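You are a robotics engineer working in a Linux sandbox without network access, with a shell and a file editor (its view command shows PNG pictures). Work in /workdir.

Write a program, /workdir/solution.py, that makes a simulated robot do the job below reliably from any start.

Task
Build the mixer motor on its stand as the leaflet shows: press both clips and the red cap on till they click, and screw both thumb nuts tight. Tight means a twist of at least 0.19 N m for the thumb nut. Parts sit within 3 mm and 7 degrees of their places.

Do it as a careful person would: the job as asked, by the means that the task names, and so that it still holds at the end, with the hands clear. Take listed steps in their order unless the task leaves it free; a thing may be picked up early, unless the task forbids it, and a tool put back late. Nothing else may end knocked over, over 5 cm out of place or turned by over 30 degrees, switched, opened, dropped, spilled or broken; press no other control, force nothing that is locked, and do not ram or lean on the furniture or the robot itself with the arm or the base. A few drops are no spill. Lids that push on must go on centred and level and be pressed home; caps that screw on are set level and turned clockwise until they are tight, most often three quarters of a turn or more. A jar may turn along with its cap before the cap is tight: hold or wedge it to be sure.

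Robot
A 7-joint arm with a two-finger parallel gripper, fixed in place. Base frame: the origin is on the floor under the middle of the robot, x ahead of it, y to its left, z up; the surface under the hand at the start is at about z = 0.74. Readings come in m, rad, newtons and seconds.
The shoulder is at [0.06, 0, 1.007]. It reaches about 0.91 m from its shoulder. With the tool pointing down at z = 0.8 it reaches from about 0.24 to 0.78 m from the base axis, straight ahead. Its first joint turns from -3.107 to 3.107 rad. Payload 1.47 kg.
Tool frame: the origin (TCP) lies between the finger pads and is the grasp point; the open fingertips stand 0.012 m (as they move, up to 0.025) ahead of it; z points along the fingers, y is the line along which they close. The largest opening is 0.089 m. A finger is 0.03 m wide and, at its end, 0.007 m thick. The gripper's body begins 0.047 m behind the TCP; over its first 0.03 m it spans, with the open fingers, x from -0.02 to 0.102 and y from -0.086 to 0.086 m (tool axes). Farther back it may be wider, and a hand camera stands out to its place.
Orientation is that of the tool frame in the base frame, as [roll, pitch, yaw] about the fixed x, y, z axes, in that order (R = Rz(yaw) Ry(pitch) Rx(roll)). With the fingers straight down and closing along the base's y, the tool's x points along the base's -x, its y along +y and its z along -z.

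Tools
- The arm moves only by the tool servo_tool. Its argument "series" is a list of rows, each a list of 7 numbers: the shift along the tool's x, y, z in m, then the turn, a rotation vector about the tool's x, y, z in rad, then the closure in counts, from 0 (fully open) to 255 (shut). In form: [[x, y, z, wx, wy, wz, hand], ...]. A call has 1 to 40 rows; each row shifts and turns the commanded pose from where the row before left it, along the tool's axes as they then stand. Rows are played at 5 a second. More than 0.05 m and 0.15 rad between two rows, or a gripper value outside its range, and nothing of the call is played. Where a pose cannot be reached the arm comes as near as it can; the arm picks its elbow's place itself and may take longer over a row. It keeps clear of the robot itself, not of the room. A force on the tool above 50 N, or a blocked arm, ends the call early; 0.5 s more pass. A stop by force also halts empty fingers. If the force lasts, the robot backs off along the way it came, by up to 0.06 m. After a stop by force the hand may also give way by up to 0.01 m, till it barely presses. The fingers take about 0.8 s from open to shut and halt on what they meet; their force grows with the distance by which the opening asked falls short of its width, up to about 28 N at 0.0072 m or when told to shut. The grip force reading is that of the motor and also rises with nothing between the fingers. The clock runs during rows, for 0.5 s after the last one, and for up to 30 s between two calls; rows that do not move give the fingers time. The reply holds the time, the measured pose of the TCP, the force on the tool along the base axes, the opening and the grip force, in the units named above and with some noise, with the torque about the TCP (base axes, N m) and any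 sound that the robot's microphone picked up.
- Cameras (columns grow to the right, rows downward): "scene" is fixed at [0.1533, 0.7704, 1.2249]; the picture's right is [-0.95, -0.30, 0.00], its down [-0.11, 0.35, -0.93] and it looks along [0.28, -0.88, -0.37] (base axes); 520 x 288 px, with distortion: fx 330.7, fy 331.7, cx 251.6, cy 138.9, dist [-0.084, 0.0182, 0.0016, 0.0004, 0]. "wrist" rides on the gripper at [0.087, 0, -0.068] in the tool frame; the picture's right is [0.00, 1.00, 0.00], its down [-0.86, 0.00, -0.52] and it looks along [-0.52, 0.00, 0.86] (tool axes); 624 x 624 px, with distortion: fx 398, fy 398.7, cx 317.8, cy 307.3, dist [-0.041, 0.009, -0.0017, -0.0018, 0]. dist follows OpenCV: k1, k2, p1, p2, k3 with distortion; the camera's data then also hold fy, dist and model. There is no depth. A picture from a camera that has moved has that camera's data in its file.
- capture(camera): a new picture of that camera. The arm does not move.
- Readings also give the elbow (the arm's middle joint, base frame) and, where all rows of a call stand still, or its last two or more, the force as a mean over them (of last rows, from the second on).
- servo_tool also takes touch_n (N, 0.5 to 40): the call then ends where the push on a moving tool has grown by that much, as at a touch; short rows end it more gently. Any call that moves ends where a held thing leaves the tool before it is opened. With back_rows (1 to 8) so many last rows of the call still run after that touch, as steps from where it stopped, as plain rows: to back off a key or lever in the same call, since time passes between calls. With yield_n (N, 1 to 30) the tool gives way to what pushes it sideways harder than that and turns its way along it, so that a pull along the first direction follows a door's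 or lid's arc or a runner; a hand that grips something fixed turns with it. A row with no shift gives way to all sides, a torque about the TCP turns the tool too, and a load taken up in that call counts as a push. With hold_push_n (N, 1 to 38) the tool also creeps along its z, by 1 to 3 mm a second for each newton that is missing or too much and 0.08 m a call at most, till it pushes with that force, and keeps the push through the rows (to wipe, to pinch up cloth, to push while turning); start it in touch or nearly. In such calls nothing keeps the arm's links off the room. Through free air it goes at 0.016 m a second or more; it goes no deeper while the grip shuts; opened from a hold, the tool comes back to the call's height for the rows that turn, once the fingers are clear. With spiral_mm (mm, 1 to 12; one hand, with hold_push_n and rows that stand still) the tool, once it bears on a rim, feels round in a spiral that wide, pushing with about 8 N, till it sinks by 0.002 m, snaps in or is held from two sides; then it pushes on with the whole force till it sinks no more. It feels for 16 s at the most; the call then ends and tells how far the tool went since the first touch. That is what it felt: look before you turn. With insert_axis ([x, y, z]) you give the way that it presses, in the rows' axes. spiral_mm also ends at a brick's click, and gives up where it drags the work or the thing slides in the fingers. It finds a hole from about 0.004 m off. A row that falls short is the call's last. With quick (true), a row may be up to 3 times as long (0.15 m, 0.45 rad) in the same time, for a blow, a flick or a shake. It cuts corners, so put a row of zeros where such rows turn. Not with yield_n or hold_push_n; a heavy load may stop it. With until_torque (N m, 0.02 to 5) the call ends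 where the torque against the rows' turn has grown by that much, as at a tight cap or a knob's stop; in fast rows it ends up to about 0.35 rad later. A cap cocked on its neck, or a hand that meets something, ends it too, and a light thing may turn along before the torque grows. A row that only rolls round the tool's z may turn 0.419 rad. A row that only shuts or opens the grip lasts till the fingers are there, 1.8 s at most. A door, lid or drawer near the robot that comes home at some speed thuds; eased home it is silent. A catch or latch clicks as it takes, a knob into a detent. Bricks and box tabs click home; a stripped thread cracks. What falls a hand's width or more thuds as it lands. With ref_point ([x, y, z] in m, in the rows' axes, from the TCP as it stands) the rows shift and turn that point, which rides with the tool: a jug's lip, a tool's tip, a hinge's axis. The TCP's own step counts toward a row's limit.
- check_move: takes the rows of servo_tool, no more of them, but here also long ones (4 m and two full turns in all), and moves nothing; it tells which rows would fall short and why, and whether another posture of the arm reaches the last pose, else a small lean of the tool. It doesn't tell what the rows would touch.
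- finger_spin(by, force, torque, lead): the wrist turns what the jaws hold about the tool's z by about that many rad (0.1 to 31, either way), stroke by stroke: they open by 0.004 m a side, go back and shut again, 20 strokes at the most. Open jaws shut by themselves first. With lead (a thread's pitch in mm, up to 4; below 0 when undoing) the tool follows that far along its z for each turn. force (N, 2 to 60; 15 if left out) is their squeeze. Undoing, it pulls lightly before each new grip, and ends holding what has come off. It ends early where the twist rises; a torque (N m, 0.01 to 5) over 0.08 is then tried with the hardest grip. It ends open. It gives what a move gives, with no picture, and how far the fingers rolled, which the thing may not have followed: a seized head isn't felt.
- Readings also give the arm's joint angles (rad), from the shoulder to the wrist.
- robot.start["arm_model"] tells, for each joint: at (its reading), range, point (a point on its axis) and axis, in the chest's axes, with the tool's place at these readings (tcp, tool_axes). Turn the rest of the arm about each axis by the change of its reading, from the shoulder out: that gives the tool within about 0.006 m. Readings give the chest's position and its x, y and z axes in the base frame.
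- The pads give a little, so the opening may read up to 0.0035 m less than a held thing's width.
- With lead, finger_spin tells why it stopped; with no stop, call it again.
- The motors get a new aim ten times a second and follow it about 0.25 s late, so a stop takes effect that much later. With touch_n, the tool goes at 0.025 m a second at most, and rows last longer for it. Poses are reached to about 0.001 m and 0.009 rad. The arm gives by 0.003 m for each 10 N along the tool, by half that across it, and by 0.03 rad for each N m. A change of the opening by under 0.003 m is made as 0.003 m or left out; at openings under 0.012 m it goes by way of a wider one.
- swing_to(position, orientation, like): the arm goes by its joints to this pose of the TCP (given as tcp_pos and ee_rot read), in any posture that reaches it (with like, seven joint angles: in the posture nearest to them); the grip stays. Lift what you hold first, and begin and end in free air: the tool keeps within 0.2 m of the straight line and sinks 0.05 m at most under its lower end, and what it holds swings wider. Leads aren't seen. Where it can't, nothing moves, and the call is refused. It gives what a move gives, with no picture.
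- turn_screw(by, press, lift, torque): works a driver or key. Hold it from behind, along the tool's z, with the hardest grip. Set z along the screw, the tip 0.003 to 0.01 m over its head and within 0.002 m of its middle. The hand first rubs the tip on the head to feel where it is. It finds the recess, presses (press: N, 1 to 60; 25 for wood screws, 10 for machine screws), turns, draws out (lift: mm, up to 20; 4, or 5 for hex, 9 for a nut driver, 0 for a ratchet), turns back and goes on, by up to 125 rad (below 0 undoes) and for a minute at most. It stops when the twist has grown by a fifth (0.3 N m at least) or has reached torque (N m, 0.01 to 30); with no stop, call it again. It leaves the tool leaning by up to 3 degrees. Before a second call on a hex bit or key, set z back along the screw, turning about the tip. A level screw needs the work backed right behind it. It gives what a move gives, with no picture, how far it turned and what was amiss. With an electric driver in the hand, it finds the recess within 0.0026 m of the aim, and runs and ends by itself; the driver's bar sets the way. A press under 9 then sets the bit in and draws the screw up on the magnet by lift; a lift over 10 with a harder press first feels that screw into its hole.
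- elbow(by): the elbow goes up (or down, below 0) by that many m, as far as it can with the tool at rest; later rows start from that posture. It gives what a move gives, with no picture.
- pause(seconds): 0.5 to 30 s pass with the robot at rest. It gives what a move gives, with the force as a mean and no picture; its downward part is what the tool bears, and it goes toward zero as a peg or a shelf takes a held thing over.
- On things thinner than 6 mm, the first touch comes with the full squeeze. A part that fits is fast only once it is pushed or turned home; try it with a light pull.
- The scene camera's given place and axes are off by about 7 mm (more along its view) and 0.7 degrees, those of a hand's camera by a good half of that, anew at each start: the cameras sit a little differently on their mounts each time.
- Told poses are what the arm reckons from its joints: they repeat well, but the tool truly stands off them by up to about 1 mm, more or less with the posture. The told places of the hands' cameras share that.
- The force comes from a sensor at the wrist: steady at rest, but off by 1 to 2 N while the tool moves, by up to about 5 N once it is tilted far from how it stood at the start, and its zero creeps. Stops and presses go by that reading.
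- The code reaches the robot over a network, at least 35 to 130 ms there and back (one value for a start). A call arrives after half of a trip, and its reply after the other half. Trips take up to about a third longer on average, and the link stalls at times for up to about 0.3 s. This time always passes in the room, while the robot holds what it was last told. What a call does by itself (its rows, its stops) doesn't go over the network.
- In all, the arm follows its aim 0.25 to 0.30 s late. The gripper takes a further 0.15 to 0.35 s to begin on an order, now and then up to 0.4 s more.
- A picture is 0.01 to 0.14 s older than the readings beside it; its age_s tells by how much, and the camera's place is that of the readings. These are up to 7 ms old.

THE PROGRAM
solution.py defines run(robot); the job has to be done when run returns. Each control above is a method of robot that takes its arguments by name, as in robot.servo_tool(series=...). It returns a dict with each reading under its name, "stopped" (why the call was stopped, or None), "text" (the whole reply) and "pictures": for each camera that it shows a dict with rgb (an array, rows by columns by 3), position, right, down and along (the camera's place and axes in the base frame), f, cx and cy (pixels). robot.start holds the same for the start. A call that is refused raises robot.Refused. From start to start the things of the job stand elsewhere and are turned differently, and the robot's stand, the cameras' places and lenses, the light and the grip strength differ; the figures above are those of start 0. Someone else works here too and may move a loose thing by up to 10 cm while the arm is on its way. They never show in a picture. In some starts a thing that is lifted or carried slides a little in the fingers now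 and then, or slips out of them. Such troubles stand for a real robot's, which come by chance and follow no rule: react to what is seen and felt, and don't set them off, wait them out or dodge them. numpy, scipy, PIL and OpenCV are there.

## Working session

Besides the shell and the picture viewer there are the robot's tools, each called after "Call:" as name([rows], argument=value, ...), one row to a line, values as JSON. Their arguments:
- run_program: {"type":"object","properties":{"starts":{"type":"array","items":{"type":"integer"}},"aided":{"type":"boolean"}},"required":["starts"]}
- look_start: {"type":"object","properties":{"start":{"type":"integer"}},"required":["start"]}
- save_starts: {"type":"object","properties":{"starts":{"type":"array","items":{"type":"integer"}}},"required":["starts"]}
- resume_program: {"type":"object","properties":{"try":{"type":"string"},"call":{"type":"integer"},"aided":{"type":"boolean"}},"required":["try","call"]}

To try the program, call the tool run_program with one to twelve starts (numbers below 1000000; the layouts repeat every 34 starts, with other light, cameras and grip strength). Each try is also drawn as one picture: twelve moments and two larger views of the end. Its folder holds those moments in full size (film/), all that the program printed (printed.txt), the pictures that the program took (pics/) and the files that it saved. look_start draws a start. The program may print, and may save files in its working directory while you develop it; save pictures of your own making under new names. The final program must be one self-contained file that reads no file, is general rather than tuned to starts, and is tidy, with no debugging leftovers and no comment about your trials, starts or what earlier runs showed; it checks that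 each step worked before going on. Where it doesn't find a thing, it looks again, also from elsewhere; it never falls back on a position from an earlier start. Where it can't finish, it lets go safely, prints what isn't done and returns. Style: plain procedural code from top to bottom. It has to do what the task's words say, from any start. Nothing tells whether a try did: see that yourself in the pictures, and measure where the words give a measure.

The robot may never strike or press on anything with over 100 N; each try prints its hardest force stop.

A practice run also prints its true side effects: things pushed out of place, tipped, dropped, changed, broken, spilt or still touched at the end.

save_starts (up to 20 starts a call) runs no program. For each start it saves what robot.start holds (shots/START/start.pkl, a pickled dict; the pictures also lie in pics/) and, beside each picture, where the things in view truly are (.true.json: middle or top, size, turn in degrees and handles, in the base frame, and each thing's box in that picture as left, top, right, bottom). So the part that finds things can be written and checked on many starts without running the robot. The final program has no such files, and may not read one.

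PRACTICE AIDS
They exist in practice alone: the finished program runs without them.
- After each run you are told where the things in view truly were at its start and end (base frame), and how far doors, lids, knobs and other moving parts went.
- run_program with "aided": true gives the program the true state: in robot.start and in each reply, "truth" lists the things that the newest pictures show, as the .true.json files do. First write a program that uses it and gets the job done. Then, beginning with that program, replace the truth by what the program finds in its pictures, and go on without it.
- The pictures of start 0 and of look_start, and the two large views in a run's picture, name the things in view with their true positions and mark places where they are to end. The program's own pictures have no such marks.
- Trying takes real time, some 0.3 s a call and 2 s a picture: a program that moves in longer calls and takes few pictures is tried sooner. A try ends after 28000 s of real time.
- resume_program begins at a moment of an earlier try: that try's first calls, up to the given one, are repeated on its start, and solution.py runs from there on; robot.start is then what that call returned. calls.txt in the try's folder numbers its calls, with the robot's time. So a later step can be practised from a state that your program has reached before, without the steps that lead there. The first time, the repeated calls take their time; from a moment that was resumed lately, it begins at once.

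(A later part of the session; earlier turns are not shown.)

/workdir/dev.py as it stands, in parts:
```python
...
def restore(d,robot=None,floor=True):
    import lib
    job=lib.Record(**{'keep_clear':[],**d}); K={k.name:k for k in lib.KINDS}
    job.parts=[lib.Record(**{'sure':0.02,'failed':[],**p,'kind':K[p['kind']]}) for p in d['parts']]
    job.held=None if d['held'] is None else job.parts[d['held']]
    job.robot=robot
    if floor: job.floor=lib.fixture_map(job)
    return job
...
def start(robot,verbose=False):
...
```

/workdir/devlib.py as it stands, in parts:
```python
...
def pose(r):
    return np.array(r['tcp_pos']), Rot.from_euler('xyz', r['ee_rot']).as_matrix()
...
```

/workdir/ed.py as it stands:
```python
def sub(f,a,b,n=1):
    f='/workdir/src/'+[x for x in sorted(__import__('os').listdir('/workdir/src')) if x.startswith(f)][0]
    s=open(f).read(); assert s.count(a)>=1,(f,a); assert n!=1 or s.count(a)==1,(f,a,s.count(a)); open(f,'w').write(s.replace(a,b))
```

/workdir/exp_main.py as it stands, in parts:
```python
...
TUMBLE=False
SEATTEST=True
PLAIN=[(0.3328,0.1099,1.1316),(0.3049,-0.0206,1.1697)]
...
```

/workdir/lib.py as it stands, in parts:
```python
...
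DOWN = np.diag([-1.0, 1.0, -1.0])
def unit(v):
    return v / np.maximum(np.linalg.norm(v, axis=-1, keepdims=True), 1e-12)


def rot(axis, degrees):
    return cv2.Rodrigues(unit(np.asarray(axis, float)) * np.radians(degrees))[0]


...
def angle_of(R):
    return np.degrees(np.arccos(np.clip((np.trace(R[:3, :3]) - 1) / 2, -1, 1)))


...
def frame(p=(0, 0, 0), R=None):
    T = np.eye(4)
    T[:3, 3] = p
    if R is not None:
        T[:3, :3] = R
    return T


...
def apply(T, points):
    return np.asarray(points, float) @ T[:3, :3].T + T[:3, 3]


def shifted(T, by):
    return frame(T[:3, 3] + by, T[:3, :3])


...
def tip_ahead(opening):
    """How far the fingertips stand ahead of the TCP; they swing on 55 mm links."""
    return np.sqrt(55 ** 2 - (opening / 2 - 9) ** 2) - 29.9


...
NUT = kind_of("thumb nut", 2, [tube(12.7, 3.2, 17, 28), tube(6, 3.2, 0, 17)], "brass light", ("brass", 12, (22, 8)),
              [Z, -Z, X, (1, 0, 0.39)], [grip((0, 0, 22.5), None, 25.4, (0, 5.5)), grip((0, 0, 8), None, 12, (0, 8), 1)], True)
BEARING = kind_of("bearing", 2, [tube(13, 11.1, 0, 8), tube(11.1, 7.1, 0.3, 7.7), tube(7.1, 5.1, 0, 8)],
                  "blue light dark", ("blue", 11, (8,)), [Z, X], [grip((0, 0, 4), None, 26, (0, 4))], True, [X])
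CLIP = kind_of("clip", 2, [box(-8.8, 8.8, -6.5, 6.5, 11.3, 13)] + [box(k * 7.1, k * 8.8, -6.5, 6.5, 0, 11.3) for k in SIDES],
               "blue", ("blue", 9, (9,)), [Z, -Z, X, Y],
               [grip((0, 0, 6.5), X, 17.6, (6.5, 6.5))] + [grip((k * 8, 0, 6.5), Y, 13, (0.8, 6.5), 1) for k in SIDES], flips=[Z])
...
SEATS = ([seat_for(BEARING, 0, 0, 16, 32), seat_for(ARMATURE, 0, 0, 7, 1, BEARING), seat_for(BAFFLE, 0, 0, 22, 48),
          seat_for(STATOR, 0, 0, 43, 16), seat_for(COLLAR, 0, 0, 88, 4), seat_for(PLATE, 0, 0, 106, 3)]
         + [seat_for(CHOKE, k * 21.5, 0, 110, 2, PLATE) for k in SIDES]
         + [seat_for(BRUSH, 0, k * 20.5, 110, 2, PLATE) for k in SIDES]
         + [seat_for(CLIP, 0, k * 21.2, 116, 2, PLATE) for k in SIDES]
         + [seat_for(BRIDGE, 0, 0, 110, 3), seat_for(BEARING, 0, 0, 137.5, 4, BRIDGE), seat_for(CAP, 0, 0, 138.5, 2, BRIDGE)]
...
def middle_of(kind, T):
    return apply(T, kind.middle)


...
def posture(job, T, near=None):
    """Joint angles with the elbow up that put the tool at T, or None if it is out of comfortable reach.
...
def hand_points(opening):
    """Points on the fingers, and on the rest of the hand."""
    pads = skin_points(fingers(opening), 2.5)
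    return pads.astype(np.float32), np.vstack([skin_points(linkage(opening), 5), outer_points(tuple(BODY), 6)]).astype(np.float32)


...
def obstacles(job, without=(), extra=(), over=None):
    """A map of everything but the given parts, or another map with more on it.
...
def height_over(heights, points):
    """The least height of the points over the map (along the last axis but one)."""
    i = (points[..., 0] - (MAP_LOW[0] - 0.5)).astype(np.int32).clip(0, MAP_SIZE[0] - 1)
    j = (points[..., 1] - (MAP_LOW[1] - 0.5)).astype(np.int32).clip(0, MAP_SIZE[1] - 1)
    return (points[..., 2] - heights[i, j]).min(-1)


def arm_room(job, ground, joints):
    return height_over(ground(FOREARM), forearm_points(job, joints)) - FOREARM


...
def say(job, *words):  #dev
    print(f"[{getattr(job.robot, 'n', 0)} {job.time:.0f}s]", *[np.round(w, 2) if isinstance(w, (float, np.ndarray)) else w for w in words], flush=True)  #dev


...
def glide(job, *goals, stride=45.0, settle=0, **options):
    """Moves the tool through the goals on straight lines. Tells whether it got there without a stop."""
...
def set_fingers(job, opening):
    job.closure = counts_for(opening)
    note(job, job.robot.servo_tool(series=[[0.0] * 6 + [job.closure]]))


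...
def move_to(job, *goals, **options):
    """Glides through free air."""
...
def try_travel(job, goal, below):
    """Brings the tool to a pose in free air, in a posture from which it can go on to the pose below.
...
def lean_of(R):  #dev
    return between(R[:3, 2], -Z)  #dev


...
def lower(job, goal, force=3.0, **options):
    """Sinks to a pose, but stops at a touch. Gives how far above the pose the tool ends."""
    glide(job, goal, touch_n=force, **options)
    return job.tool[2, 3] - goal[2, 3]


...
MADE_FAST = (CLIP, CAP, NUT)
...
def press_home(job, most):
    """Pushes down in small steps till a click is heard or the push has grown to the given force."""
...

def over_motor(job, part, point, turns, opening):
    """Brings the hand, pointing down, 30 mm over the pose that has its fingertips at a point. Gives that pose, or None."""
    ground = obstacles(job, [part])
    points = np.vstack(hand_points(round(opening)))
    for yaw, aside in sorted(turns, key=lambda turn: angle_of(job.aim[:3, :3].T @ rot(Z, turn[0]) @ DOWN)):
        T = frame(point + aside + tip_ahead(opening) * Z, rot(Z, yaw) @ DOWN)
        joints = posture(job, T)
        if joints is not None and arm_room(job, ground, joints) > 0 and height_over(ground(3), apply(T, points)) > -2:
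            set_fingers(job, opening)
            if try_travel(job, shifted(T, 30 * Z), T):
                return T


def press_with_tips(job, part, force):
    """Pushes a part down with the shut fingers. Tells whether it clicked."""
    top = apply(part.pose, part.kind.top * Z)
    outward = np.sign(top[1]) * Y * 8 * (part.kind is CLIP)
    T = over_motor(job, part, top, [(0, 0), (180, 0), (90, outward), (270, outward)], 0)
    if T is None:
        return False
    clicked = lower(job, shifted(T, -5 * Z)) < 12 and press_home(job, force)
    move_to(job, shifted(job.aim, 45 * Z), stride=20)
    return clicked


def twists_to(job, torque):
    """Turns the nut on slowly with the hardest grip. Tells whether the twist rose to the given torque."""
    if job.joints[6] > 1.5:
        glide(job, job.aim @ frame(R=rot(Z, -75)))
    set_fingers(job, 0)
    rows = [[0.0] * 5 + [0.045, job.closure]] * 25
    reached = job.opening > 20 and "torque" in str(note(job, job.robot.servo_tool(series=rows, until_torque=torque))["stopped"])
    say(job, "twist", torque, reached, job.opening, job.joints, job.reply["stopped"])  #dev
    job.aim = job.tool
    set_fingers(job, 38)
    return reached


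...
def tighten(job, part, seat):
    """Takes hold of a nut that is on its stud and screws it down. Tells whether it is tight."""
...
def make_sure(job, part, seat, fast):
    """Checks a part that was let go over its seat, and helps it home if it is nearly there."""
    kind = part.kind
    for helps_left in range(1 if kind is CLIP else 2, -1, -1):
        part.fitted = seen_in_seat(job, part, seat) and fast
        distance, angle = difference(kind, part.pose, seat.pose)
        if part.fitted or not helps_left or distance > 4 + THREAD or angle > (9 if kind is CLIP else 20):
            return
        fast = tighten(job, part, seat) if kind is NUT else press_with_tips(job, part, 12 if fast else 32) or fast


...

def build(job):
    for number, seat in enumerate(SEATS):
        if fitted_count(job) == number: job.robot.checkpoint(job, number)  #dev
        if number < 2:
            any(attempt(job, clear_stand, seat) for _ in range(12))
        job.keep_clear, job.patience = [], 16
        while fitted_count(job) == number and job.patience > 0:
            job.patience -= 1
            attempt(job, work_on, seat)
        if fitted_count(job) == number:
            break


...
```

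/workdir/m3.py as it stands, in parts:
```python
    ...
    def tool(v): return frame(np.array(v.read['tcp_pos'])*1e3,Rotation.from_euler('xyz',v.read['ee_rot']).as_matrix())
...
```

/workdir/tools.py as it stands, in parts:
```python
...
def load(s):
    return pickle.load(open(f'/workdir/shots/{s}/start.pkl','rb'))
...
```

```bash
cd /workdir && cat > e1.py <<'EOF'
from ed import sub
s=open('src/70_handle.py').read()
old=s[s.index('def over_motor'):s.index('def twists_to')]
sub('70',old,'''def over_motor(job, part, point, turns, opening):
    """Brings the hand, as upright as may be, 30 mm over the pose that has its fingertips at a point. Gives that pose, or None."""
    ground, points = obstacles(job, [part]), np.vstack(hand_points(round(opening)))
    turns = sorted(turns, key=lambda turn: angle_of(job.aim[:3, :3].T @ rot(Z, turn[0]) @ DOWN))
    for lean, (yaw, aside) in itertools.product((0,) if opening else (0, 50, 58), turns):
        R = rot(Z, yaw) @ rot(Y, lean) @ DOWN
        T = frame(point + aside - R @ (-12 * (lean > 0), 0, tip_ahead(opening)), R)
        joints = posture(job, T)
        if joints is not None and arm_room(job, ground, joints) > 0 and height_over(ground(3), apply(T, points)) > -2:
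            set_fingers(job, opening)
            if try_travel(job, shifted(T, 30 * Z), T):
                return T


def press_with_tips(job, part, force, drag):
    """Bears on a part with the shut fingers, draws it sideways by drag and pushes it down. Tells whether it clicked."""
    top = apply(part.pose, part.kind.top * Z)
    outward = np.sign(top[1]) * Y * 8 * (part.kind is CLIP)
    T = over_motor(job, part, top, [(0, 0), (180, 0), (90, outward), (270, outward)], 0)
    if T is None:
        return False
    touched = lower(job, shifted(T, -5 * Z)) < 12
    say(job, "tips", touched, lean_of(T), job.tool[:3, 3] - T[:3, 3], drag)  #dev
    if touched and drag.any():
        glide(job, shifted(job.aim, -Z), shifted(job.aim, drag - Z), stride=1)
    clicked = touched and press_home(job, force)
    move_to(job, shifted(job.aim, 45 * Z), stride=20)
    return clicked


''')
sub('70','''        fast = tighten(job, part, seat) if kind is NUT else press_with_tips(job, part, 12 if fast else 32) or fast
''','''        if kind is NUT:
            fast = tighten(job, part, seat)
        else:
            toward = unit(middle_of(kind, seat.pose) * (1, 1, 0) - middle_of(kind, part.pose) * (1, 1, 0))
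            fast = press_with_tips(job, part, 12 if fast else 32, 4 * toward * (kind not in MADE_FAST)) or fast
''')
s=open('exp_main.py').read()
s=s.replace("SEATTEST=True","SEATTEST=False\nASKEW=True")
s=s.replace("        build(job)\n","""        if ASKEW:
            rng=np.random.default_rng(int(abs(robot.start['tcp_pos'][1])*1e4)); off=rot(Z,rng.uniform(0,360))@X*rng.uniform(2.6,4); real=lib.insert; lib.SEATS[1:]=[]; used=[]
            def bad(job,place,seat,feel):
                if not seat or used: return real(job,place,seat,feel)
                used.append(1); say(job,'OFFSET',off); move_to(job,shifted(job.aim,off)); lower(job,shifted(place,off-2*Z)); return True
            lib.insert=bad
        build(job)
""")
open('exp_main.py','w').write(s)
EOF
python e1.py && rm e1.py && ./mk.sh && cp exp_main.py solution.py && grep -n "def fingers" -A12 src/20_models.py && python - <<'EOF'
import pickle,dev,lib
from lib import *
np.set_printoptions(precision=1,suppress=True)
P=hand_points(0)[0]
for lean in (50,58):
    R=rot(Y,lean)@DOWN; Q=P@R.T; print(lean,P[Q[:,2]<Q[:,2].min()+1].mean(0),tip_ahead(0), Q[:,2].min(), (R@(-12,0,tip_ahead(0)))[2])
d=pickle.load(open('runs/037_start282/v/68.pkl','rb')); job=dev.restore(d['job']); lib.say=lambda *a:None
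part=min((p for p in job.parts if p.kind is BEARING),key=lambda p:np.linalg.norm(p.pose[:2,3])); lib.set_fingers=lambda *a:None; lib.try_travel=lambda *a:True
print(over_motor(job,part,apply(part.pose,8*Z),[(0,0),(180,0),(90,0),(270,0)],0))
EOF
```

```text
35:def fingers(opening):
36-    y, z = opening / 2, tip_ahead(opening)
37-    return [s for k in SIDES for s in (box(-15, 15, k * y, k * (y + 6.5), z - 19, z),
38-                                       box(-15.5, 15.5, k * y, k * (y + 11.5), z - 42, z - 19))]
39-
40-
41-def linkage(opening):
42-    y, z = opening / 2, tip_ahead(opening)
43-    swing = np.arcsin((y - 9) / 55) + 0.515
44-    corner_y, corner_z = 36 + 54.4 * np.sin(swing), 54.4 * np.cos(swing) - 91
45-    return [s for k in SIDES for s in (box(-16, 16, k * y, k * (y + 22), z - 53, z - 39),
46-                                       box(-16, 16, k * (y + 5), k * (y + 34), z - 70, z - 49),
47-                                       box(-8, 8, k * 35, k * corner_y, corner_z - 20, corner_z + 14))]
50 [-15.   -0.   24.4] 24.358639865002147 -27.14809905876633 -24.849965211467715
58 [-15.   -0.   24.4] 24.358639865002147 -25.628834384325224 -23.084689668860662
[[  0.    1.    0.    2.3]
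 [  0.6  -0.    0.8 -11. ]
 [  0.8   0.   -0.6  52.6]
 [  0.    0.    0.    1. ]]
```

Call:
run_program(starts=[288,289,290,291,292,293], aided=true)

```text
start 288: the program ran to its end; ended at 29 s after 21 calls; force stops 0; side effects: none; picture: runs/038_start288/film.png
truly, at the start (base frame, m): motor bearing middle [0.419, -0.129, 0.75], turned 8.0 degrees; motor bearing middle [0.372, -0.051, 0.744], turned 146.0 degrees; mixer armature middle [0.299, -0.086, 0.81], turned -84.0 degrees; air baffle middle [0.31, -0.204, 0.755], turned 103.0 degrees; wound stator middle [0.452, -0.234, 0.767], turned -47.0 degrees; insulating collar middle [0.466, -0.428, 0.749], turned 120.0 degrees; brush plate middle [0.588, -0.436, 0.746], turned -178.0 degrees; motor brush middle [0.447, 0.005, 0.744], turned 171.0 degrees; copper choke middle [0.449, 0.148, 0.758], turned -168.0 degrees; motor brush middle [0.359, 0.33, 0.748], turned 169.0 degrees; copper choke middle [0.469, 0.243, 0.758], turned 101.0 degrees; bearing bridge middle [0.618, -0.367, 0.757], turned -178.0 degrees; brush clip middle [0.577, 0.163, 0.746], turned -10.0 degrees; thumb nut middle [0.359, 0.136, 0.763], turned -132.0 degrees; brush clip middle [0.508, -0.008, 0.746], turned -84.0 degrees; thumb nut middle [0.487, 0.349, 0.754], turned 166.0 degrees
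truly, at the end (base frame, m): motor bearing middle [0.419, -0.129, 0.75], turned 8.0 degrees; motor bearing middle [0.372, -0.051, 0.744], turned 146.0 degrees; mixer armature middle [0.299, -0.086, 0.81], turned -84.0 degrees; air baffle middle [0.31, -0.204, 0.755], turned 103.0 degrees; wound stator middle [0.452, -0.234, 0.767], turned -47.0 degrees; brush plate middle [0.588, -0.436, 0.746], turned -178.0 degrees; motor brush middle [0.447, 0.005, 0.744], turned 171.0 degrees; copper choke middle [0.449, 0.148, 0.758], turned -168.0 degrees; motor brush middle [0.359, 0.33, 0.748], turned 169.0 degrees; copper choke middle [0.469, 0.243, 0.758], turned 101.0 degrees; bearing bridge middle [0.618, -0.367, 0.757], turned -178.0 degrees; brush clip middle [0.577, 0.163, 0.746], turned -10.0 degrees; thumb nut middle [0.359, 0.136, 0.763], turned -132.0 degrees; brush clip middle [0.508, -0.008, 0.746], turned -84.0 degrees; thumb nut middle [0.487, 0.349, 0.754], turned 166.0 degrees; bearing cap middle [0.321, 0.013, 0.747], turned -135.0 degrees
                                                                                                                                                                                                                                                                                                                                                                                                                                                                                                                                                                                                                                                                                                                                                                                                                                                                                                                                                                                                                                                                                                                                                                                                                                                                                                                                                                                 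                                                                                                                                                                                                                                                                                                                                                                                                                                                                                                                                                                                                                                                                                                                                                                                                                                                                                                                                                                                                                                                                                                                                                                                                                 .

start 289: the program ran to its end; ended at 38 s after 25 calls; force stops 0; side effects: none; picture: runs/038_start289/film.png
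truly, at the start (base frame, m): motor bearing middle [0.387, 0.595, 0.753], turned -37.0 degrees; motor bearing middle [0.424, 0.289, 0.75], turned -3.0 degrees; mixer armature middle [0.553, 0.355, 0.81], turned 159.0 degrees; air baffle middle [0.623, 0.156, 0.755], turned 122.0 degrees; wound stator middle [0.485, 0.204, 0.767], turned -80.0 degrees; insulating collar middle [0.793, 0.04, 0.749], turned 124.0 degrees; brush plate middle [0.886, 0.1, 0.746], turned -70.0 degrees; motor brush middle [0.383, 0.458, 0.757], turned -74.0 degrees; copper choke middle [0.286, 0.544, 0.749], turned -72.0 degrees; motor brush middle [0.251, 0.559, 0.748], turned 69.0 degrees; copper choke middle [0.414, 0.448, 0.758], turned -161.0 degrees; bearing bridge middle [0.713, 0.277, 0.757], turned 114.0 degrees; brush clip middle [0.37, 0.308, 0.746], turned -142.0 degrees; thumb nut middle [0.48, 0.625, 0.754], turned 175.0 degrees; brush clip middle [0.523, 0.277, 0.746], turned 140.0 degrees; thumb nut middle [0.488, 0.317, 0.754], turned -117.0 degrees
truly, at the end (base frame, m): motor bearing middle [0.387, 0.595, 0.753], turned -37.0 degrees; motor bearing middle [0.424, 0.289, 0.75], turned -3.0 degrees; mixer armature middle [0.553, 0.355, 0.81], turned 159.0 degrees; air baffle middle [0.623, 0.156, 0.755], turned 122.0 degrees; wound stator middle [0.485, 0.204, 0.767], turned -80.0 degrees; insulating collar middle [0.793, 0.04, 0.749], turned 124.0 degrees; motor brush middle [0.383, 0.458, 0.757], turned -74.0 degrees; copper choke middle [0.286, 0.544, 0.749], turned -72.0 degrees; motor brush middle [0.251, 0.559, 0.748], turned 69.0 degrees; copper choke middle [0.414, 0.448, 0.758], turned -161.0 degrees; bearing bridge middle [0.713, 0.277, 0.757], turned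 114.0 degrees; brush clip middle [0.37, 0.308, 0.746], turned -142.0 degrees; thumb nut middle [0.48, 0.625, 0.754], turned 175.0 degrees; brush clip middle [0.523, 0.277, 0.746], turned 140.0 degrees; thumb nut middle [0.488, 0.317, 0.754], turned -117.0 degrees; bearing cap middle [0.548, 0.605, 0.747], turned 148.0 degrees
                                                                                                                                                                                                                                                                                                                                                                                                                                                                                                                                                                                                                                                                                                                                                                                                                                                                                                                                                                                                                                                                                                                                                                                                                                                                                                                                                                                                                                                                                                                                                                                                                                                                                                                                                                                                                                                                                                                                                                                                                                                                                                                                                       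                                                                                                                                                                                                                                                                                                                                                                                                                                           .

start 290: the program ran to its end; ended at 31 s after 21 calls; force stops 0; side effects: none; picture: runs/038_start290/film.png
truly, at the start (base frame, m): motor bearing middle [0.439, -0.305, 0.744], turned -86.0 degrees; motor bearing middle [0.389, 0.132, 0.744], turned 15.0 degrees; mixer armature middle [0.393, 0.027, 0.81], turned 44.0 degrees; air baffle middle [0.547, -0.444, 0.755], turned 42.0 degrees; wound stator middle [0.573, -0.293, 0.767], turned 94.0 degrees; insulating collar middle [0.418, -0.41, 0.749], turned -106.0 degrees; brush plate middle [0.471, -0.191, 0.746], turned 109.0 degrees; motor brush middle [0.407, -0.084, 0.748], turned -109.0 degrees; copper choke middle [0.38, 0.286, 0.749], turned 15.0 degrees; motor brush middle [0.428, 0.292, 0.757], turned 60.0 degrees; copper choke middle [0.685, 0.231, 0.749], turned -58.0 degrees; bearing bridge middle [0.668, -0.417, 0.757], turned -77.0 degrees; brush clip middle [0.589, -0.017, 0.752], turned 170.0 degrees; thumb nut middle [0.458, -0.006, 0.754], turned 94.0 degrees; brush clip middle [0.579, 0.176, 0.755], turned -20.0 degrees; thumb nut middle [0.456, -0.081, 0.754], turned -30.0 degrees
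truly, at the end (base frame, m): motor bearing middle [0.439, -0.305, 0.744], turned -86.0 degrees; motor bearing middle [0.389, 0.132, 0.744], turned 15.0 degrees; mixer armature middle [0.393, 0.027, 0.81], turned 44.0 degrees; air baffle middle [0.547, -0.444, 0.755], turned 42.0 degrees; wound stator middle [0.573, -0.293, 0.767], turned 94.0 degrees; insulating collar middle [0.418, -0.41, 0.749], turned -106.0 degrees; brush plate middle [0.471, -0.191, 0.746], turned 109.0 degrees; motor brush middle [0.407, -0.084, 0.748], turned -109.0 degrees; copper choke middle [0.38, 0.286, 0.749], turned 15.0 degrees; motor brush middle [0.428, 0.292, 0.757], turned 60.0 degrees; bearing bridge middle [0.668, -0.417, 0.757], turned -77.0 degrees; brush clip middle [0.589, -0.017, 0.752], turned 170.0 degrees; thumb nut middle [0.458, -0.006, 0.754], turned 94.0 degrees; brush clip middle [0.579, 0.176, 0.755], turned -20.0 degrees; thumb nut middle [0.456, -0.081, 0.754], turned -30.0 degrees; bearing cap middle [0.53, 0.004, 0.75], turned 7.0 degrees
                                                                                                                                                                                                                                                                                                                                                                                                                                                                                                                                                                                                                                                                                                                                                                                                                                                                                                                                                                                                                                                                                                                                                                                                                                                                                                                                                                                     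                                                                                                                                                                                                                                                                                                                                                                                                                                                                                                                                                                                                                                                                                                                                                                                                                                                                                                                                                                                                                                                                                                                                                                                                             .

start 291: the program ran to its end; ended at 38 s after 25 calls; force stops 0; side effects: none; picture: runs/038_start291/film.png
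truly, at the start (base frame, m): motor bearing middle [0.49, 0.506, 0.744], turned -170.0 degrees; motor bearing middle [0.148, 0.307, 0.744], turned 176.0 degrees; mixer armature middle [0.359, 0.176, 0.81], turned 153.0 degrees; air baffle middle [0.588, -0.015, 0.755], turned 154.0 degrees; wound stator middle [0.48, 0.132, 0.767], turned -164.0 degrees; insulating collar middle [0.618, 0.101, 0.749], turned 137.0 degrees; brush plate middle [0.792, -0.024, 0.746], turned -20.0 degrees; motor brush middle [0.137, 0.397, 0.748], turned -67.0 degrees; copper choke middle [0.109, 0.364, 0.749], turned -144.0 degrees; bearing bridge middle [0.647, -0.113, 0.757], turned -148.0 degrees; brush clip middle [0.269, 0.175, 0.746], turned 174.0 degrees; thumb nut middle [0.264, 0.545, 0.754], turned 146.0 degrees; brush clip middle [0.383, 0.085, 0.746], turned -32.0 degrees; thumb nut middle [0.32, 0.31, 0.763], turned 65.0 degrees; bearing cap middle [0.229, 0.395, 0.756], turned -126.0 degrees
truly, at the end (base frame, m): motor bearing middle [0.49, 0.506, 0.744], turned -170.0 degrees; motor bearing middle [0.148, 0.307, 0.744], turned 176.0 degrees; mixer armature middle [0.359, 0.176, 0.81], turned 153.0 degrees; air baffle middle [0.588, -0.015, 0.755], turned 154.0 degrees; wound stator middle [0.48, 0.132, 0.767], turned -164.0 degrees; insulating collar middle [0.618, 0.101, 0.749], turned 137.0 degrees; motor brush middle [0.137, 0.397, 0.748], turned -67.0 degrees; copper choke middle [0.109, 0.364, 0.749], turned -144.0 degrees; motor brush middle [0.55, 0.223, 0.754], turned -179.0 degrees; copper choke middle [0.42, 0.242, 0.745], turned -112.0 degrees; bearing bridge middle [0.647, -0.113, 0.757], turned -148.0 degrees; brush clip middle [0.269, 0.175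, 0.746], turned 174.0 degrees; thumb nut middle [0.264, 0.545, 0.754], turned 146.0 degrees; brush clip middle [0.383, 0.085, 0.746], turned -32.0 degrees; thumb nut middle [0.32, 0.31, 0.763], turned 65.0 degrees; bearing cap middle [0.229, 0.395, 0.756], turned -126.0 degrees
                                                                                                                                                                                                                                                                                                                                                                                                                                                                                                                                                                                                                                                                                                                                                                                                                                                                                                                                                                                                                                                                                                                                                                                                                                                                                                                                                                                                                                                                                                                                                                                                                                                                                                                                                                                                                                                                                                                                                                                                                                                                                                                                                                                                        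                                                                                                                                                                                                                                                                                                                                                                                          .

start 292: the program ran to its end; ended at 35 s after 23 calls; force stops 0; side effects: none; picture: runs/038_start292/film.png
truly, at the start (base frame, m): motor bearing middle [0.346, 0.144, 0.744], turned 141.0 degrees; motor bearing middle [0.438, 0.08, 0.744], turned 34.0 degrees; mixer armature middle [0.469, 0.513, 0.81], turned -137.0 degrees; air baffle middle [0.56, -0.012, 0.755], turned 131.0 degrees; wound stator middle [0.585, 0.11, 0.767], turned 106.0 degrees; insulating collar middle [0.674, -0.104, 0.749], turned 29.0 degrees; brush plate middle [0.736, -0.006, 0.746], turned -50.0 degrees; motor brush middle [0.225, 0.26, 0.748], turned -129.0 degrees; copper choke middle [0.456, 0.126, 0.749], turned 25.0 degrees; motor brush middle [0.339, 0.429, 0.757], turned -53.0 degrees; copper choke middle [0.374, 0.078, 0.749], turned 104.0 degrees; bearing bridge middle [0.818, 0.051, 0.757], turned -130.0 degrees; brush clip middle [0.164, 0.426, 0.746], turned -5.0 degrees; thumb nut middle [0.528, 0.261, 0.754], turned -101.0 degrees; brush clip middle [0.348, 0.557, 0.746], turned -53.0 degrees; thumb nut middle [0.418, 0.149, 0.754], turned -88.0 degrees
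truly, at the end (base frame, m): motor bearing middle [0.346, 0.144, 0.744], turned 141.0 degrees; motor bearing middle [0.438, 0.08, 0.744], turned 34.0 degrees; mixer armature middle [0.469, 0.513, 0.81], turned -137.0 degrees; air baffle middle [0.56, -0.012, 0.755], turned 131.0 degrees; wound stator middle [0.585, 0.11, 0.767], turned 106.0 degrees; insulating collar middle [0.674, -0.104, 0.749], turned 29.0 degrees; motor brush middle [0.225, 0.26, 0.748], turned -129.0 degrees; copper choke middle [0.456, 0.126, 0.749], turned 25.0 degrees; motor brush middle [0.339, 0.429, 0.757], turned -53.0 degrees; copper choke middle [0.374, 0.078, 0.749], turned 104.0 degrees; bearing bridge middle [0.818, 0.051, 0.757], turned -130.0 degrees; brush clip middle [0.164, 0.426, 0.746], turned -5.0 degrees; thumb nut middle [0.528, 0.261, 0.754], turned -101.0 degrees; brush clip middle [0.348, 0.557, 0.746], turned -53.0 degrees; thumb nut middle [0.418, 0.149, 0.754], turned -88.0 degrees; bearing cap middle [0.276, 0.288, 0.756], turned 41.0 degrees
                                                                                                                                                                                                                                                                                                                                                                                                                                                                                                                                                                                                                                                                                                                                                                                                                                                                                                                                                                                                                                                                                                                                                                                                                                                                                                                                                                                      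                                                                                                                                                                                                                                                                                                                                                                                                                                                                                                                                                                                                                                                                                                                                                                                                                                                                                                                                                                                                                                                                                                                                                                                                            .

start 293: the program ran to its end; ended at 31 s after 21 calls; force stops 0; side effects: none; picture: runs/038_start293/film.png
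truly, at the start (base frame, m): motor bearing middle [0.179, 0.351, 0.744], turned -21.0 degrees; motor bearing middle [0.334, 0.339, 0.753], turned 160.0 degrees; mixer armature middle [0.436, 0.397, 0.819], turned -177.0 degrees; air baffle middle [0.495, 0.101, 0.755], turned 51.0 degrees; wound stator middle [0.625, 0.156, 0.767], turned -6.0 degrees; insulating collar middle [0.646, -0.076, 0.749], turned 58.0 degrees; brush plate middle [0.739, -0.027, 0.746], turned -42.0 degrees; motor brush middle [0.285, 0.559, 0.748], turned 83.0 degrees; copper choke middle [0.298, 0.355, 0.758], turned -123.0 degrees; motor brush middle [0.47, 0.189, 0.748], turned 35.0 degrees; copper choke middle [0.319, 0.433, 0.758], turned 33.0 degrees; bearing bridge middle [0.685, 0.063, 0.757], turned -153.0 degrees; brush clip middle [0.398, 0.2, 0.746], turned 113.0 degrees; thumb nut middle [0.211, 0.454, 0.754], turned 130.0 degrees; brush clip middle [0.394, 0.153, 0.746], turned 50.0 degrees; thumb nut middle [0.482, 0.309, 0.758], turned 171.0 degrees
truly, at the end (base frame, m): motor bearing middle [0.179, 0.351, 0.744], turned -21.0 degrees; motor bearing middle [0.334, 0.339, 0.753], turned 160.0 degrees; mixer armature middle [0.436, 0.397, 0.819], turned -177.0 degrees; air baffle middle [0.495, 0.101, 0.755], turned 51.0 degrees; wound stator middle [0.625, 0.156, 0.767], turned -6.0 degrees; insulating collar middle [0.646, -0.076, 0.749], turned 58.0 degrees; brush plate middle [0.739, -0.027, 0.746], turned -42.0 degrees; motor brush middle [0.285, 0.559, 0.748], turned 83.0 degrees; motor brush middle [0.47, 0.189, 0.748], turned 35.0 degrees; copper choke middle [0.319, 0.433, 0.758], turned 33.0 degrees; bearing bridge middle [0.685, 0.063, 0.757], turned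 -153.0 degrees; brush clip middle [0.398, 0.2, 0.746], turned 113.0 degrees; thumb nut middle [0.211, 0.454, 0.754], turned 130.0 degrees; brush clip middle [0.394, 0.153, 0.746], turned 50.0 degrees; thumb nut middle [0.482, 0.309, 0.758], turned 171.0 degrees; bearing cap middle [0.464, 0.553, 0.747], turned -34.0 degrees
                                                                                                                                                                                                                                                                                                                                                                                                                                                                                                                                                                                                                                                                                                                                                                                                                                                                                                                                                                                                                                                                                                                                                                                                                                                                                                                                                                                                                                                                                                                                                                                                                                                                                                                                                                                                                                                                                                                                                                                                                                                                                                                                                         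                                                                                                                                                                                                                                                                                                                                                                                                                                         .
```

```bash
cd /workdir && tail -n 9 runs/038_start288/printed.txt | cut -c1-200
```

```text
    return action()
  File "/workdir/lib.py", line 2206, in clear_stand
    move = part.kind is not ARMATURE and move_ahead(job, part)
                                         ~~~~~~~~~~^^^^^^^^^^^
  File "/workdir/lib.py", line 1675, in move_ahead
    last = max(i for i, seat in enumerate(SEATS) if seat.kind is part.kind)
ValueError: max() iterable argument is empty
[21 29s] END 0
                                                                                                                                                                                                        
```

```bash
cd /workdir && python - <<'EOF'
s=open('exp_main.py').read()
s=s.replace("lib.SEATS[1:]=[]; used=[]","used=[]; cs=lib.clear_stand; lib.clear_stand=lambda j,seat:cs(j,seat) if seat is SEATS[0] else [][0]")
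open('exp_main.py','w').write(s)
EOF
cp exp_main.py solution.py
```

```text
(no output)
```

Call:
run_program(starts=[288,289,290,291,292,293], aided=true)

```text
start 288: the program ran to its end; ended at 150 s after 69 calls; force stops 0; side effects: none; picture: runs/039_start288/film.png
truly, at the start (base frame, m): motor bearing middle [0.419, -0.129, 0.75], turned 8.0 degrees; motor bearing middle [0.372, -0.051, 0.744], turned 146.0 degrees; mixer armature middle [0.299, -0.086, 0.81], turned -84.0 degrees; air baffle middle [0.31, -0.204, 0.755], turned 103.0 degrees; wound stator middle [0.452, -0.234, 0.767], turned -47.0 degrees; insulating collar middle [0.466, -0.428, 0.749], turned 120.0 degrees; brush plate middle [0.588, -0.436, 0.746], turned -178.0 degrees; motor brush middle [0.447, 0.005, 0.744], turned 171.0 degrees; copper choke middle [0.449, 0.148, 0.758], turned -168.0 degrees; motor brush middle [0.359, 0.33, 0.748], turned 169.0 degrees; copper choke middle [0.469, 0.243, 0.758], turned 101.0 degrees; bearing bridge middle [0.618, -0.367, 0.757], turned -178.0 degrees; brush clip middle [0.577, 0.163, 0.746], turned -10.0 degrees; thumb nut middle [0.359, 0.136, 0.763], turned -132.0 degrees; brush clip middle [0.508, -0.008, 0.746], turned -84.0 degrees; thumb nut middle [0.487, 0.349, 0.754], turned 166.0 degrees
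truly, at the end (base frame, m): motor bearing middle [0.455, -0.075, 0.761], turned -72.0 degrees; motor bearing middle [0.372, -0.051, 0.744], turned 146.0 degrees; mixer armature middle [0.299, -0.086, 0.81], turned -84.0 degrees; air baffle middle [0.31, -0.204, 0.755], turned 103.0 degrees; wound stator middle [0.452, -0.234, 0.767], turned -47.0 degrees; insulating collar middle [0.466, -0.428, 0.749], turned 120.0 degrees; brush plate middle [0.588, -0.436, 0.746], turned -178.0 degrees; motor brush middle [0.447, 0.005, 0.744], turned 171.0 degrees; copper choke middle [0.449, 0.148, 0.758], turned -168.0 degrees; motor brush middle [0.359, 0.33, 0.748], turned 169.0 degrees; copper choke middle [0.469, 0.243, 0.758], turned 101.0 degrees; bearing bridge middle [0.618, -0.367, 0.757], turned -178.0 degrees; brush clip middle [0.577, 0.163, 0.746], turned -10.0 degrees; thumb nut middle [0.359, 0.136, 0.763], turned -132.0 degrees; brush clip middle [0.407, 0.203, 0.755], turned 30.0 degrees; thumb nut middle [0.487, 0.349, 0.754], turned 166.0 degrees
                                                                                                                                                                                                                                                                                                                                                                                                                                                                                                                                                                                                                                                                                                                                                                                                                                                                                                                                                                                                                                                                                                                                                                                                                                                                                                                                                                          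                                                                                                                                                                                                                                                                                                                                                                                                                                                                                                                                                                                                                                                                                                                                                                                                                                                                                                                                                                                                                                                                                                                                                                                                                        .

start 289: the program ran to its end; ended at 127 s after 54 calls; force stops 0; side effects: none; picture: runs/039_start289/film.png
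truly, at the start (base frame, m): motor bearing middle [0.387, 0.595, 0.753], turned -37.0 degrees; motor bearing middle [0.424, 0.289, 0.75], turned -3.0 degrees; mixer armature middle [0.553, 0.355, 0.81], turned 159.0 degrees; air baffle middle [0.623, 0.156, 0.755], turned 122.0 degrees; wound stator middle [0.485, 0.204, 0.767], turned -80.0 degrees; insulating collar middle [0.793, 0.04, 0.749], turned 124.0 degrees; brush plate middle [0.886, 0.1, 0.746], turned -70.0 degrees; motor brush middle [0.383, 0.458, 0.757], turned -74.0 degrees; copper choke middle [0.286, 0.544, 0.749], turned -72.0 degrees; motor brush middle [0.251, 0.559, 0.748], turned 69.0 degrees; copper choke middle [0.414, 0.448, 0.758], turned -161.0 degrees; bearing bridge middle [0.713, 0.277, 0.757], turned 114.0 degrees; brush clip middle [0.37, 0.308, 0.746], turned -142.0 degrees; thumb nut middle [0.48, 0.625, 0.754], turned 175.0 degrees; brush clip middle [0.523, 0.277, 0.746], turned 140.0 degrees; thumb nut middle [0.488, 0.317, 0.754], turned -117.0 degrees
truly, at the end (base frame, m): motor bearing middle [0.387, 0.595, 0.753], turned -36.0 degrees; motor bearing middle [0.622, 0.304, 0.761], turned -178.0 degrees; mixer armature middle [0.553, 0.355, 0.81], turned 159.0 degrees; air baffle middle [0.623, 0.156, 0.755], turned 122.0 degrees; wound stator middle [0.485, 0.204, 0.767], turned -80.0 degrees; insulating collar middle [0.793, 0.04, 0.749], turned 124.0 degrees; brush plate middle [0.886, 0.1, 0.746], turned -70.0 degrees; motor brush middle [0.383, 0.458, 0.757], turned -74.0 degrees; copper choke middle [0.286, 0.544, 0.749], turned -72.0 degrees; motor brush middle [0.251, 0.559, 0.748], turned 69.0 degrees; copper choke middle [0.414, 0.448, 0.758], turned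 -161.0 degrees; bearing bridge middle [0.713, 0.277, 0.757], turned 114.0 degrees; brush clip middle [0.37, 0.308, 0.746], turned -142.0 degrees; thumb nut middle [0.48, 0.625, 0.754], turned 175.0 degrees; brush clip middle [0.523, 0.277, 0.746], turned 140.0 degrees; thumb nut middle [0.488, 0.317, 0.754], turned -117.0 degrees
                                                                                                                                                                                                                                                                                                                                                                                                                                                                                                                                                                                                                                                                                                                                                                                                                                                                                                                                                                                                                                                                                                                                                                                                                                                                                                                                                                                                                                                                                                                                                                                                                                                                                                                                                                                                                                                                                                                                                                                                                                                                                                                                                   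                                                                                                                                                                                                                                                                                                                                                                                                                                               .

start 290: the program ran to its end; ended at 134 s after 68 calls; force stops 0; side effects: none; picture: runs/039_start290/film.png
truly, at the start (base frame, m): motor bearing middle [0.439, -0.305, 0.744], turned -86.0 degrees; motor bearing middle [0.389, 0.132, 0.744], turned 15.0 degrees; mixer armature middle [0.393, 0.027, 0.81], turned 44.0 degrees; air baffle middle [0.547, -0.444, 0.755], turned 42.0 degrees; wound stator middle [0.573, -0.293, 0.767], turned 94.0 degrees; insulating collar middle [0.418, -0.41, 0.749], turned -106.0 degrees; brush plate middle [0.471, -0.191, 0.746], turned 109.0 degrees; motor brush middle [0.407, -0.084, 0.748], turned -109.0 degrees; copper choke middle [0.38, 0.286, 0.749], turned 15.0 degrees; motor brush middle [0.428, 0.292, 0.757], turned 60.0 degrees; copper choke middle [0.685, 0.231, 0.749], turned -58.0 degrees; bearing bridge middle [0.668, -0.417, 0.757], turned -77.0 degrees; brush clip middle [0.589, -0.017, 0.752], turned 170.0 degrees; thumb nut middle [0.458, -0.006, 0.754], turned 94.0 degrees; brush clip middle [0.579, 0.176, 0.755], turned -20.0 degrees; thumb nut middle [0.456, -0.081, 0.754], turned -30.0 degrees
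truly, at the end (base frame, m): motor bearing middle [0.555, -0.075, 0.761], turned -72.0 degrees; motor bearing middle [0.389, 0.132, 0.744], turned 15.0 degrees; mixer armature middle [0.393, 0.027, 0.81], turned 44.0 degrees; air baffle middle [0.547, -0.444, 0.755], turned 42.0 degrees; wound stator middle [0.573, -0.293, 0.767], turned 94.0 degrees; brush plate middle [0.471, -0.191, 0.746], turned 109.0 degrees; motor brush middle [0.407, -0.084, 0.748], turned -109.0 degrees; copper choke middle [0.38, 0.286, 0.749], turned 15.0 degrees; motor brush middle [0.428, 0.292, 0.757], turned 60.0 degrees; bearing bridge middle [0.668, -0.417, 0.757], turned -77.0 degrees; brush clip middle [0.589, -0.017, 0.752], turned 170.0 degrees; thumb nut middle [0.458, -0.006, 0.754], turned 94.0 degrees; brush clip middle [0.579, 0.176, 0.755], turned -20.0 degrees; thumb nut middle [0.456, -0.081, 0.754], turned -30.0 degrees; bearing cap middle [0.53, 0.004, 0.75], turned 7.0 degrees; motor leaflet middle [0.744, -0.095, 0.873], turned -90.0 degrees
                                                                                                                                                                                                                                                                                                                                                                                                                                                                                                                                                                                                                                                                                                                                                                                                                                                                                                                                                                                                                                                                                                                                                                                                                                                                                                                                                                                         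                                                                                                                                                                                                                                                                                                                                                                                                                                                                                                                                                                                                                                                                                                                                                                                                                                                                                                                                                                                                                                                                                                                                                                                                         .

start 291: the program ran to its end; ended at 227 s after 109 calls; force stops 0; side effects: none; picture: runs/039_start291/film.png
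truly, at the start (base frame, m): motor bearing middle [0.49, 0.506, 0.744], turned -170.0 degrees; motor bearing middle [0.148, 0.307, 0.744], turned 176.0 degrees; mixer armature middle [0.359, 0.176, 0.81], turned 153.0 degrees; air baffle middle [0.588, -0.015, 0.755], turned 154.0 degrees; wound stator middle [0.48, 0.132, 0.767], turned -164.0 degrees; insulating collar middle [0.618, 0.101, 0.749], turned 137.0 degrees; brush plate middle [0.792, -0.024, 0.746], turned -20.0 degrees; motor brush middle [0.137, 0.397, 0.748], turned -67.0 degrees; copper choke middle [0.109, 0.364, 0.749], turned -144.0 degrees; bearing bridge middle [0.647, -0.113, 0.757], turned -148.0 degrees; brush clip middle [0.269, 0.175, 0.746], turned 174.0 degrees; thumb nut middle [0.264, 0.545, 0.754], turned 146.0 degrees; brush clip middle [0.383, 0.085, 0.746], turned -32.0 degrees; thumb nut middle [0.32, 0.31, 0.763], turned 65.0 degrees; bearing cap middle [0.229, 0.395, 0.756], turned -126.0 degrees
truly, at the end (base frame, m): motor bearing middle [0.516, 0.198, 0.761], turned -113.0 degrees; motor bearing middle [0.148, 0.307, 0.744], turned 176.0 degrees; mixer armature middle [0.359, 0.176, 0.81], turned 153.0 degrees; air baffle middle [0.588, -0.015, 0.755], turned 154.0 degrees; wound stator middle [0.48, 0.132, 0.767], turned -164.0 degrees; insulating collar middle [0.618, 0.101, 0.749], turned 137.0 degrees; motor brush middle [0.137, 0.397, 0.748], turned -67.0 degrees; copper choke middle [0.109, 0.364, 0.749], turned -144.0 degrees; copper choke middle [0.42, 0.242, 0.745], turned -112.0 degrees; bearing bridge middle [0.647, -0.113, 0.757], turned -148.0 degrees; brush clip middle [0.269, 0.175, 0.746], turned 174.0 degrees; thumb nut middle [0.264, 0.545,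 0.754], turned 146.0 degrees; brush clip middle [0.383, 0.085, 0.746], turned -32.0 degrees; thumb nut middle [0.32, 0.31, 0.763], turned 65.0 degrees; bearing cap middle [0.229, 0.395, 0.756], turned -126.0 degrees; motor leaflet middle [0.664, 0.317, 0.873], turned -45.0 degrees
                                                                                                                                                                                                                                                                                                                                                                                                                                                                                                                                                                                                                                                                                                                                                                                                                                                                                                                                                                                                                                                                                                                                                                                                                                                                                                                                                                                                                                                                                                                                                                                                                                                                                                                                                                                                                                                                                                                                                                                                                                                                                                                                                                                                     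                                                                                                                                                                                                                                                                                                                                                                                             .

start 292: the program ran to its end; ended at 104 s after 50 calls; force stops 0; side effects: none; picture: runs/039_start292/film.png
truly, at the start (base frame, m): motor bearing middle [0.346, 0.144, 0.744], turned 141.0 degrees; motor bearing middle [0.438, 0.08, 0.744], turned 34.0 degrees; mixer armature middle [0.469, 0.513, 0.81], turned -137.0 degrees; air baffle middle [0.56, -0.012, 0.755], turned 131.0 degrees; wound stator middle [0.585, 0.11, 0.767], turned 106.0 degrees; insulating collar middle [0.674, -0.104, 0.749], turned 29.0 degrees; brush plate middle [0.736, -0.006, 0.746], turned -50.0 degrees; motor brush middle [0.225, 0.26, 0.748], turned -129.0 degrees; copper choke middle [0.456, 0.126, 0.749], turned 25.0 degrees; motor brush middle [0.339, 0.429, 0.757], turned -53.0 degrees; copper choke middle [0.374, 0.078, 0.749], turned 104.0 degrees; bearing bridge middle [0.818, 0.051, 0.757], turned -130.0 degrees; brush clip middle [0.164, 0.426, 0.746], turned -5.0 degrees; thumb nut middle [0.528, 0.261, 0.754], turned -101.0 degrees; brush clip middle [0.348, 0.557, 0.746], turned -53.0 degrees; thumb nut middle [0.418, 0.149, 0.754], turned -88.0 degrees
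truly, at the end (base frame, m): motor bearing middle [0.346, 0.144, 0.744], turned 141.0 degrees; motor bearing middle [0.516, 0.198, 0.761], turned 34.0 degrees; mixer armature middle [0.469, 0.513, 0.81], turned -137.0 degrees; air baffle middle [0.56, -0.012, 0.755], turned 131.0 degrees; wound stator middle [0.585, 0.11, 0.767], turned 106.0 degrees; motor brush middle [0.225, 0.26, 0.748], turned -129.0 degrees; copper choke middle [0.456, 0.126, 0.749], turned 25.0 degrees; motor brush middle [0.339, 0.429, 0.757], turned -53.0 degrees; copper choke middle [0.374, 0.078, 0.749], turned 104.0 degrees; bearing bridge middle [0.818, 0.051, 0.757], turned -130.0 degrees; brush clip middle [0.164, 0.426, 0.746], turned -5.0 degrees; thumb nut middle [0.528, 0.261, 0.754], turned -101.0 degrees; brush clip middle [0.348, 0.557, 0.746], turned -53.0 degrees; thumb nut middle [0.418, 0.149, 0.754], turned -88.0 degrees; bearing cap middle [0.276, 0.288, 0.756], turned 41.0 degrees; motor leaflet middle [0.664, 0.317, 0.873], turned -45.0 degrees
                                                                                                                                                                                                                                                                                                                                                                                                                                                                                                                                                                                                                                                                                                                                                                                                                                                                                                                                                                                                                                                                                                                                                                                                                                                                                                                                                                                         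                                                                                                                                                                                                                                                                                                                                                                                                                                                                                                                                                                                                                                                                                                                                                                                                                                                                                                                                                                                                                                                                                                                                                                                                         .

start 293: the program ran to its end; ended at 182 s after 86 calls; force stops 0; side effects: none; picture: runs/039_start293/film.png
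truly, at the start (base frame, m): motor bearing middle [0.179, 0.351, 0.744], turned -21.0 degrees; motor bearing middle [0.334, 0.339, 0.753], turned 160.0 degrees; mixer armature middle [0.436, 0.397, 0.819], turned -177.0 degrees; air baffle middle [0.495, 0.101, 0.755], turned 51.0 degrees; wound stator middle [0.625, 0.156, 0.767], turned -6.0 degrees; insulating collar middle [0.646, -0.076, 0.749], turned 58.0 degrees; brush plate middle [0.739, -0.027, 0.746], turned -42.0 degrees; motor brush middle [0.285, 0.559, 0.748], turned 83.0 degrees; copper choke middle [0.298, 0.355, 0.758], turned -123.0 degrees; motor brush middle [0.47, 0.189, 0.748], turned 35.0 degrees; copper choke middle [0.319, 0.433, 0.758], turned 33.0 degrees; bearing bridge middle [0.685, 0.063, 0.757], turned -153.0 degrees; brush clip middle [0.398, 0.2, 0.746], turned 113.0 degrees; thumb nut middle [0.211, 0.454, 0.754], turned 130.0 degrees; brush clip middle [0.394, 0.153, 0.746], turned 50.0 degrees; thumb nut middle [0.482, 0.309, 0.758], turned 171.0 degrees
truly, at the end (base frame, m): motor bearing middle [0.179, 0.351, 0.744], turned -21.0 degrees; motor bearing middle [0.551, 0.233, 0.761], turned -117.0 degrees; mixer armature middle [0.436, 0.397, 0.819], turned -177.0 degrees; air baffle middle [0.495, 0.101, 0.755], turned 51.0 degrees; wound stator middle [0.625, 0.156, 0.767], turned -6.0 degrees; brush plate middle [0.739, -0.027, 0.746], turned -42.0 degrees; motor brush middle [0.285, 0.559, 0.748], turned 83.0 degrees; motor brush middle [0.47, 0.189, 0.748], turned 35.0 degrees; copper choke middle [0.319, 0.433, 0.758], turned 33.0 degrees; bearing bridge middle [0.685, 0.063, 0.757], turned -153.0 degrees; brush clip middle [0.398, 0.2, 0.746], turned 113.0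 degrees; thumb nut middle [0.211, 0.454, 0.754], turned 130.0 degrees; thumb nut middle [0.433, 0.506, 0.753], turned 54.0 degrees; bearing cap middle [0.464, 0.553, 0.747], turned -34.0 degrees; motor leaflet middle [0.699, 0.353, 0.873], turned -45.0 degrees; motor parts board middle [0.354, 0.382, 0.753], turned -45.0 degrees
                                                                                                                                                                                                                                                                                                                                                                                                                                                                                                                                                                                                                                                                                                                                                                                                                                                                                                                                                                                                                                                                                                                                                                                                                                                                                                                                                                                                                                                                                                                                                                                                                                                                                                                                                                                                                                                                                                                                                                                                                                                                                                                                                    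                                                                                                                                                                                                                                                                                                                                                                                                                                              .
```

```bash
cd /workdir && for s in 288 289 290 291 292 293; do echo == $s; grep "OFFSET\|inspect\|tips\|Trying\|END\|PLAN bear" runs/039_start$s/printed.txt | cut -c1-150 | head -12; done
```

```text
== 288
[39 89s] PLAN bearing 17.25 w 26 lean 20 20 lift 11.22 seat
[59 140s] OFFSET [3.28 0.05 0.  ]
[69 150s] inspect 0.76 0.77 [-0.28  0.52  2.95] 1.85 true T[0.1,-1.1,1.4]
[69 150s] END 1
== 289
[25 38s] PLAN bearing 17.13 w 26 lean 0 28 lift 12.53 seat
[44 116s] OFFSET [-2.68 -2.22  0.  ]
[54 127s] inspect 0.66 0.66 [ 0.16 -1.11  1.86] 1.26 true T[0.5,-0.1,1.5]
[54 127s] END 1
== 290
[21 30s] PLAN bearing 18.51 w 26 lean 50 50 lift 5.68 seat
[38 96s] OFFSET [-1.06  2.8   0.  ]
[49 110s] inspect 0.34 0.75 [-0.52  2.78  5.2 ] 14.05 true T[-0.7,1.5,3.9] tilt15
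[52 118s] tips True 50.0 [ 0.13 -1.07  0.48] [ 2.38 -3.21  0.  ]
[68 134s] inspect 0.8 0.85 [-0.39  1.61 -0.71] 5.11 true T[-0.7,-0.5,0.9]
[68 134s] END 1
== 291
[55 113s] PLAN bearing 19.46 w 26 lean 50 50 lift 6.72 seat
[76 189s] OFFSET [ 3.01 -0.63  0.  ]
[86 202s] inspect 0.58 0.72 [2.65 0.39 5.11] 13.49 true T[0.4,0.,4.2] tilt15
[92 213s] tips True 50.0 [-0.22  0.35  3.27] [-3.96 -0.6   0.  ]
[109 227s] inspect 0.87 0.86 [-1.62  2.18 -0.84] 14.55 true T[-1.,,0.,,1.2]
[109 227s] END 1
== 292
[23 32s] PLAN bearing 17.81 w 26 lean 45 45 lift 6.42 seat
[40 90s] OFFSET [ 2.72 -0.91  0.  ]
[50 104s] inspect 0.77 0.78 [-0.16 -0.11  2.83] 0.22 true T[0.3,0.2,0.9]
[50 104s] END 1
== 293
[40 98s] PLAN bearing 18.63 w 26 lean 50 50 lift 5.68 seat
[60 148s] OFFSET [-2.74  0.16  0.  ]
[70 161s] inspect 0.52 0.76 [-2.14 -0.01  5.13] 13.78 true T[-0.6,1.2,4.8] tilt14
[73 169s] tips True 50.0 [ 0.11  0.73 -1.23] [ 3.12 -2.5   0.  ]
[86 182s] inspect 0.77 0.82 [-0.58  1.28 -0.59] 5.42 true T[0.1,0.5,1.8]
[86 182s] END 1
```

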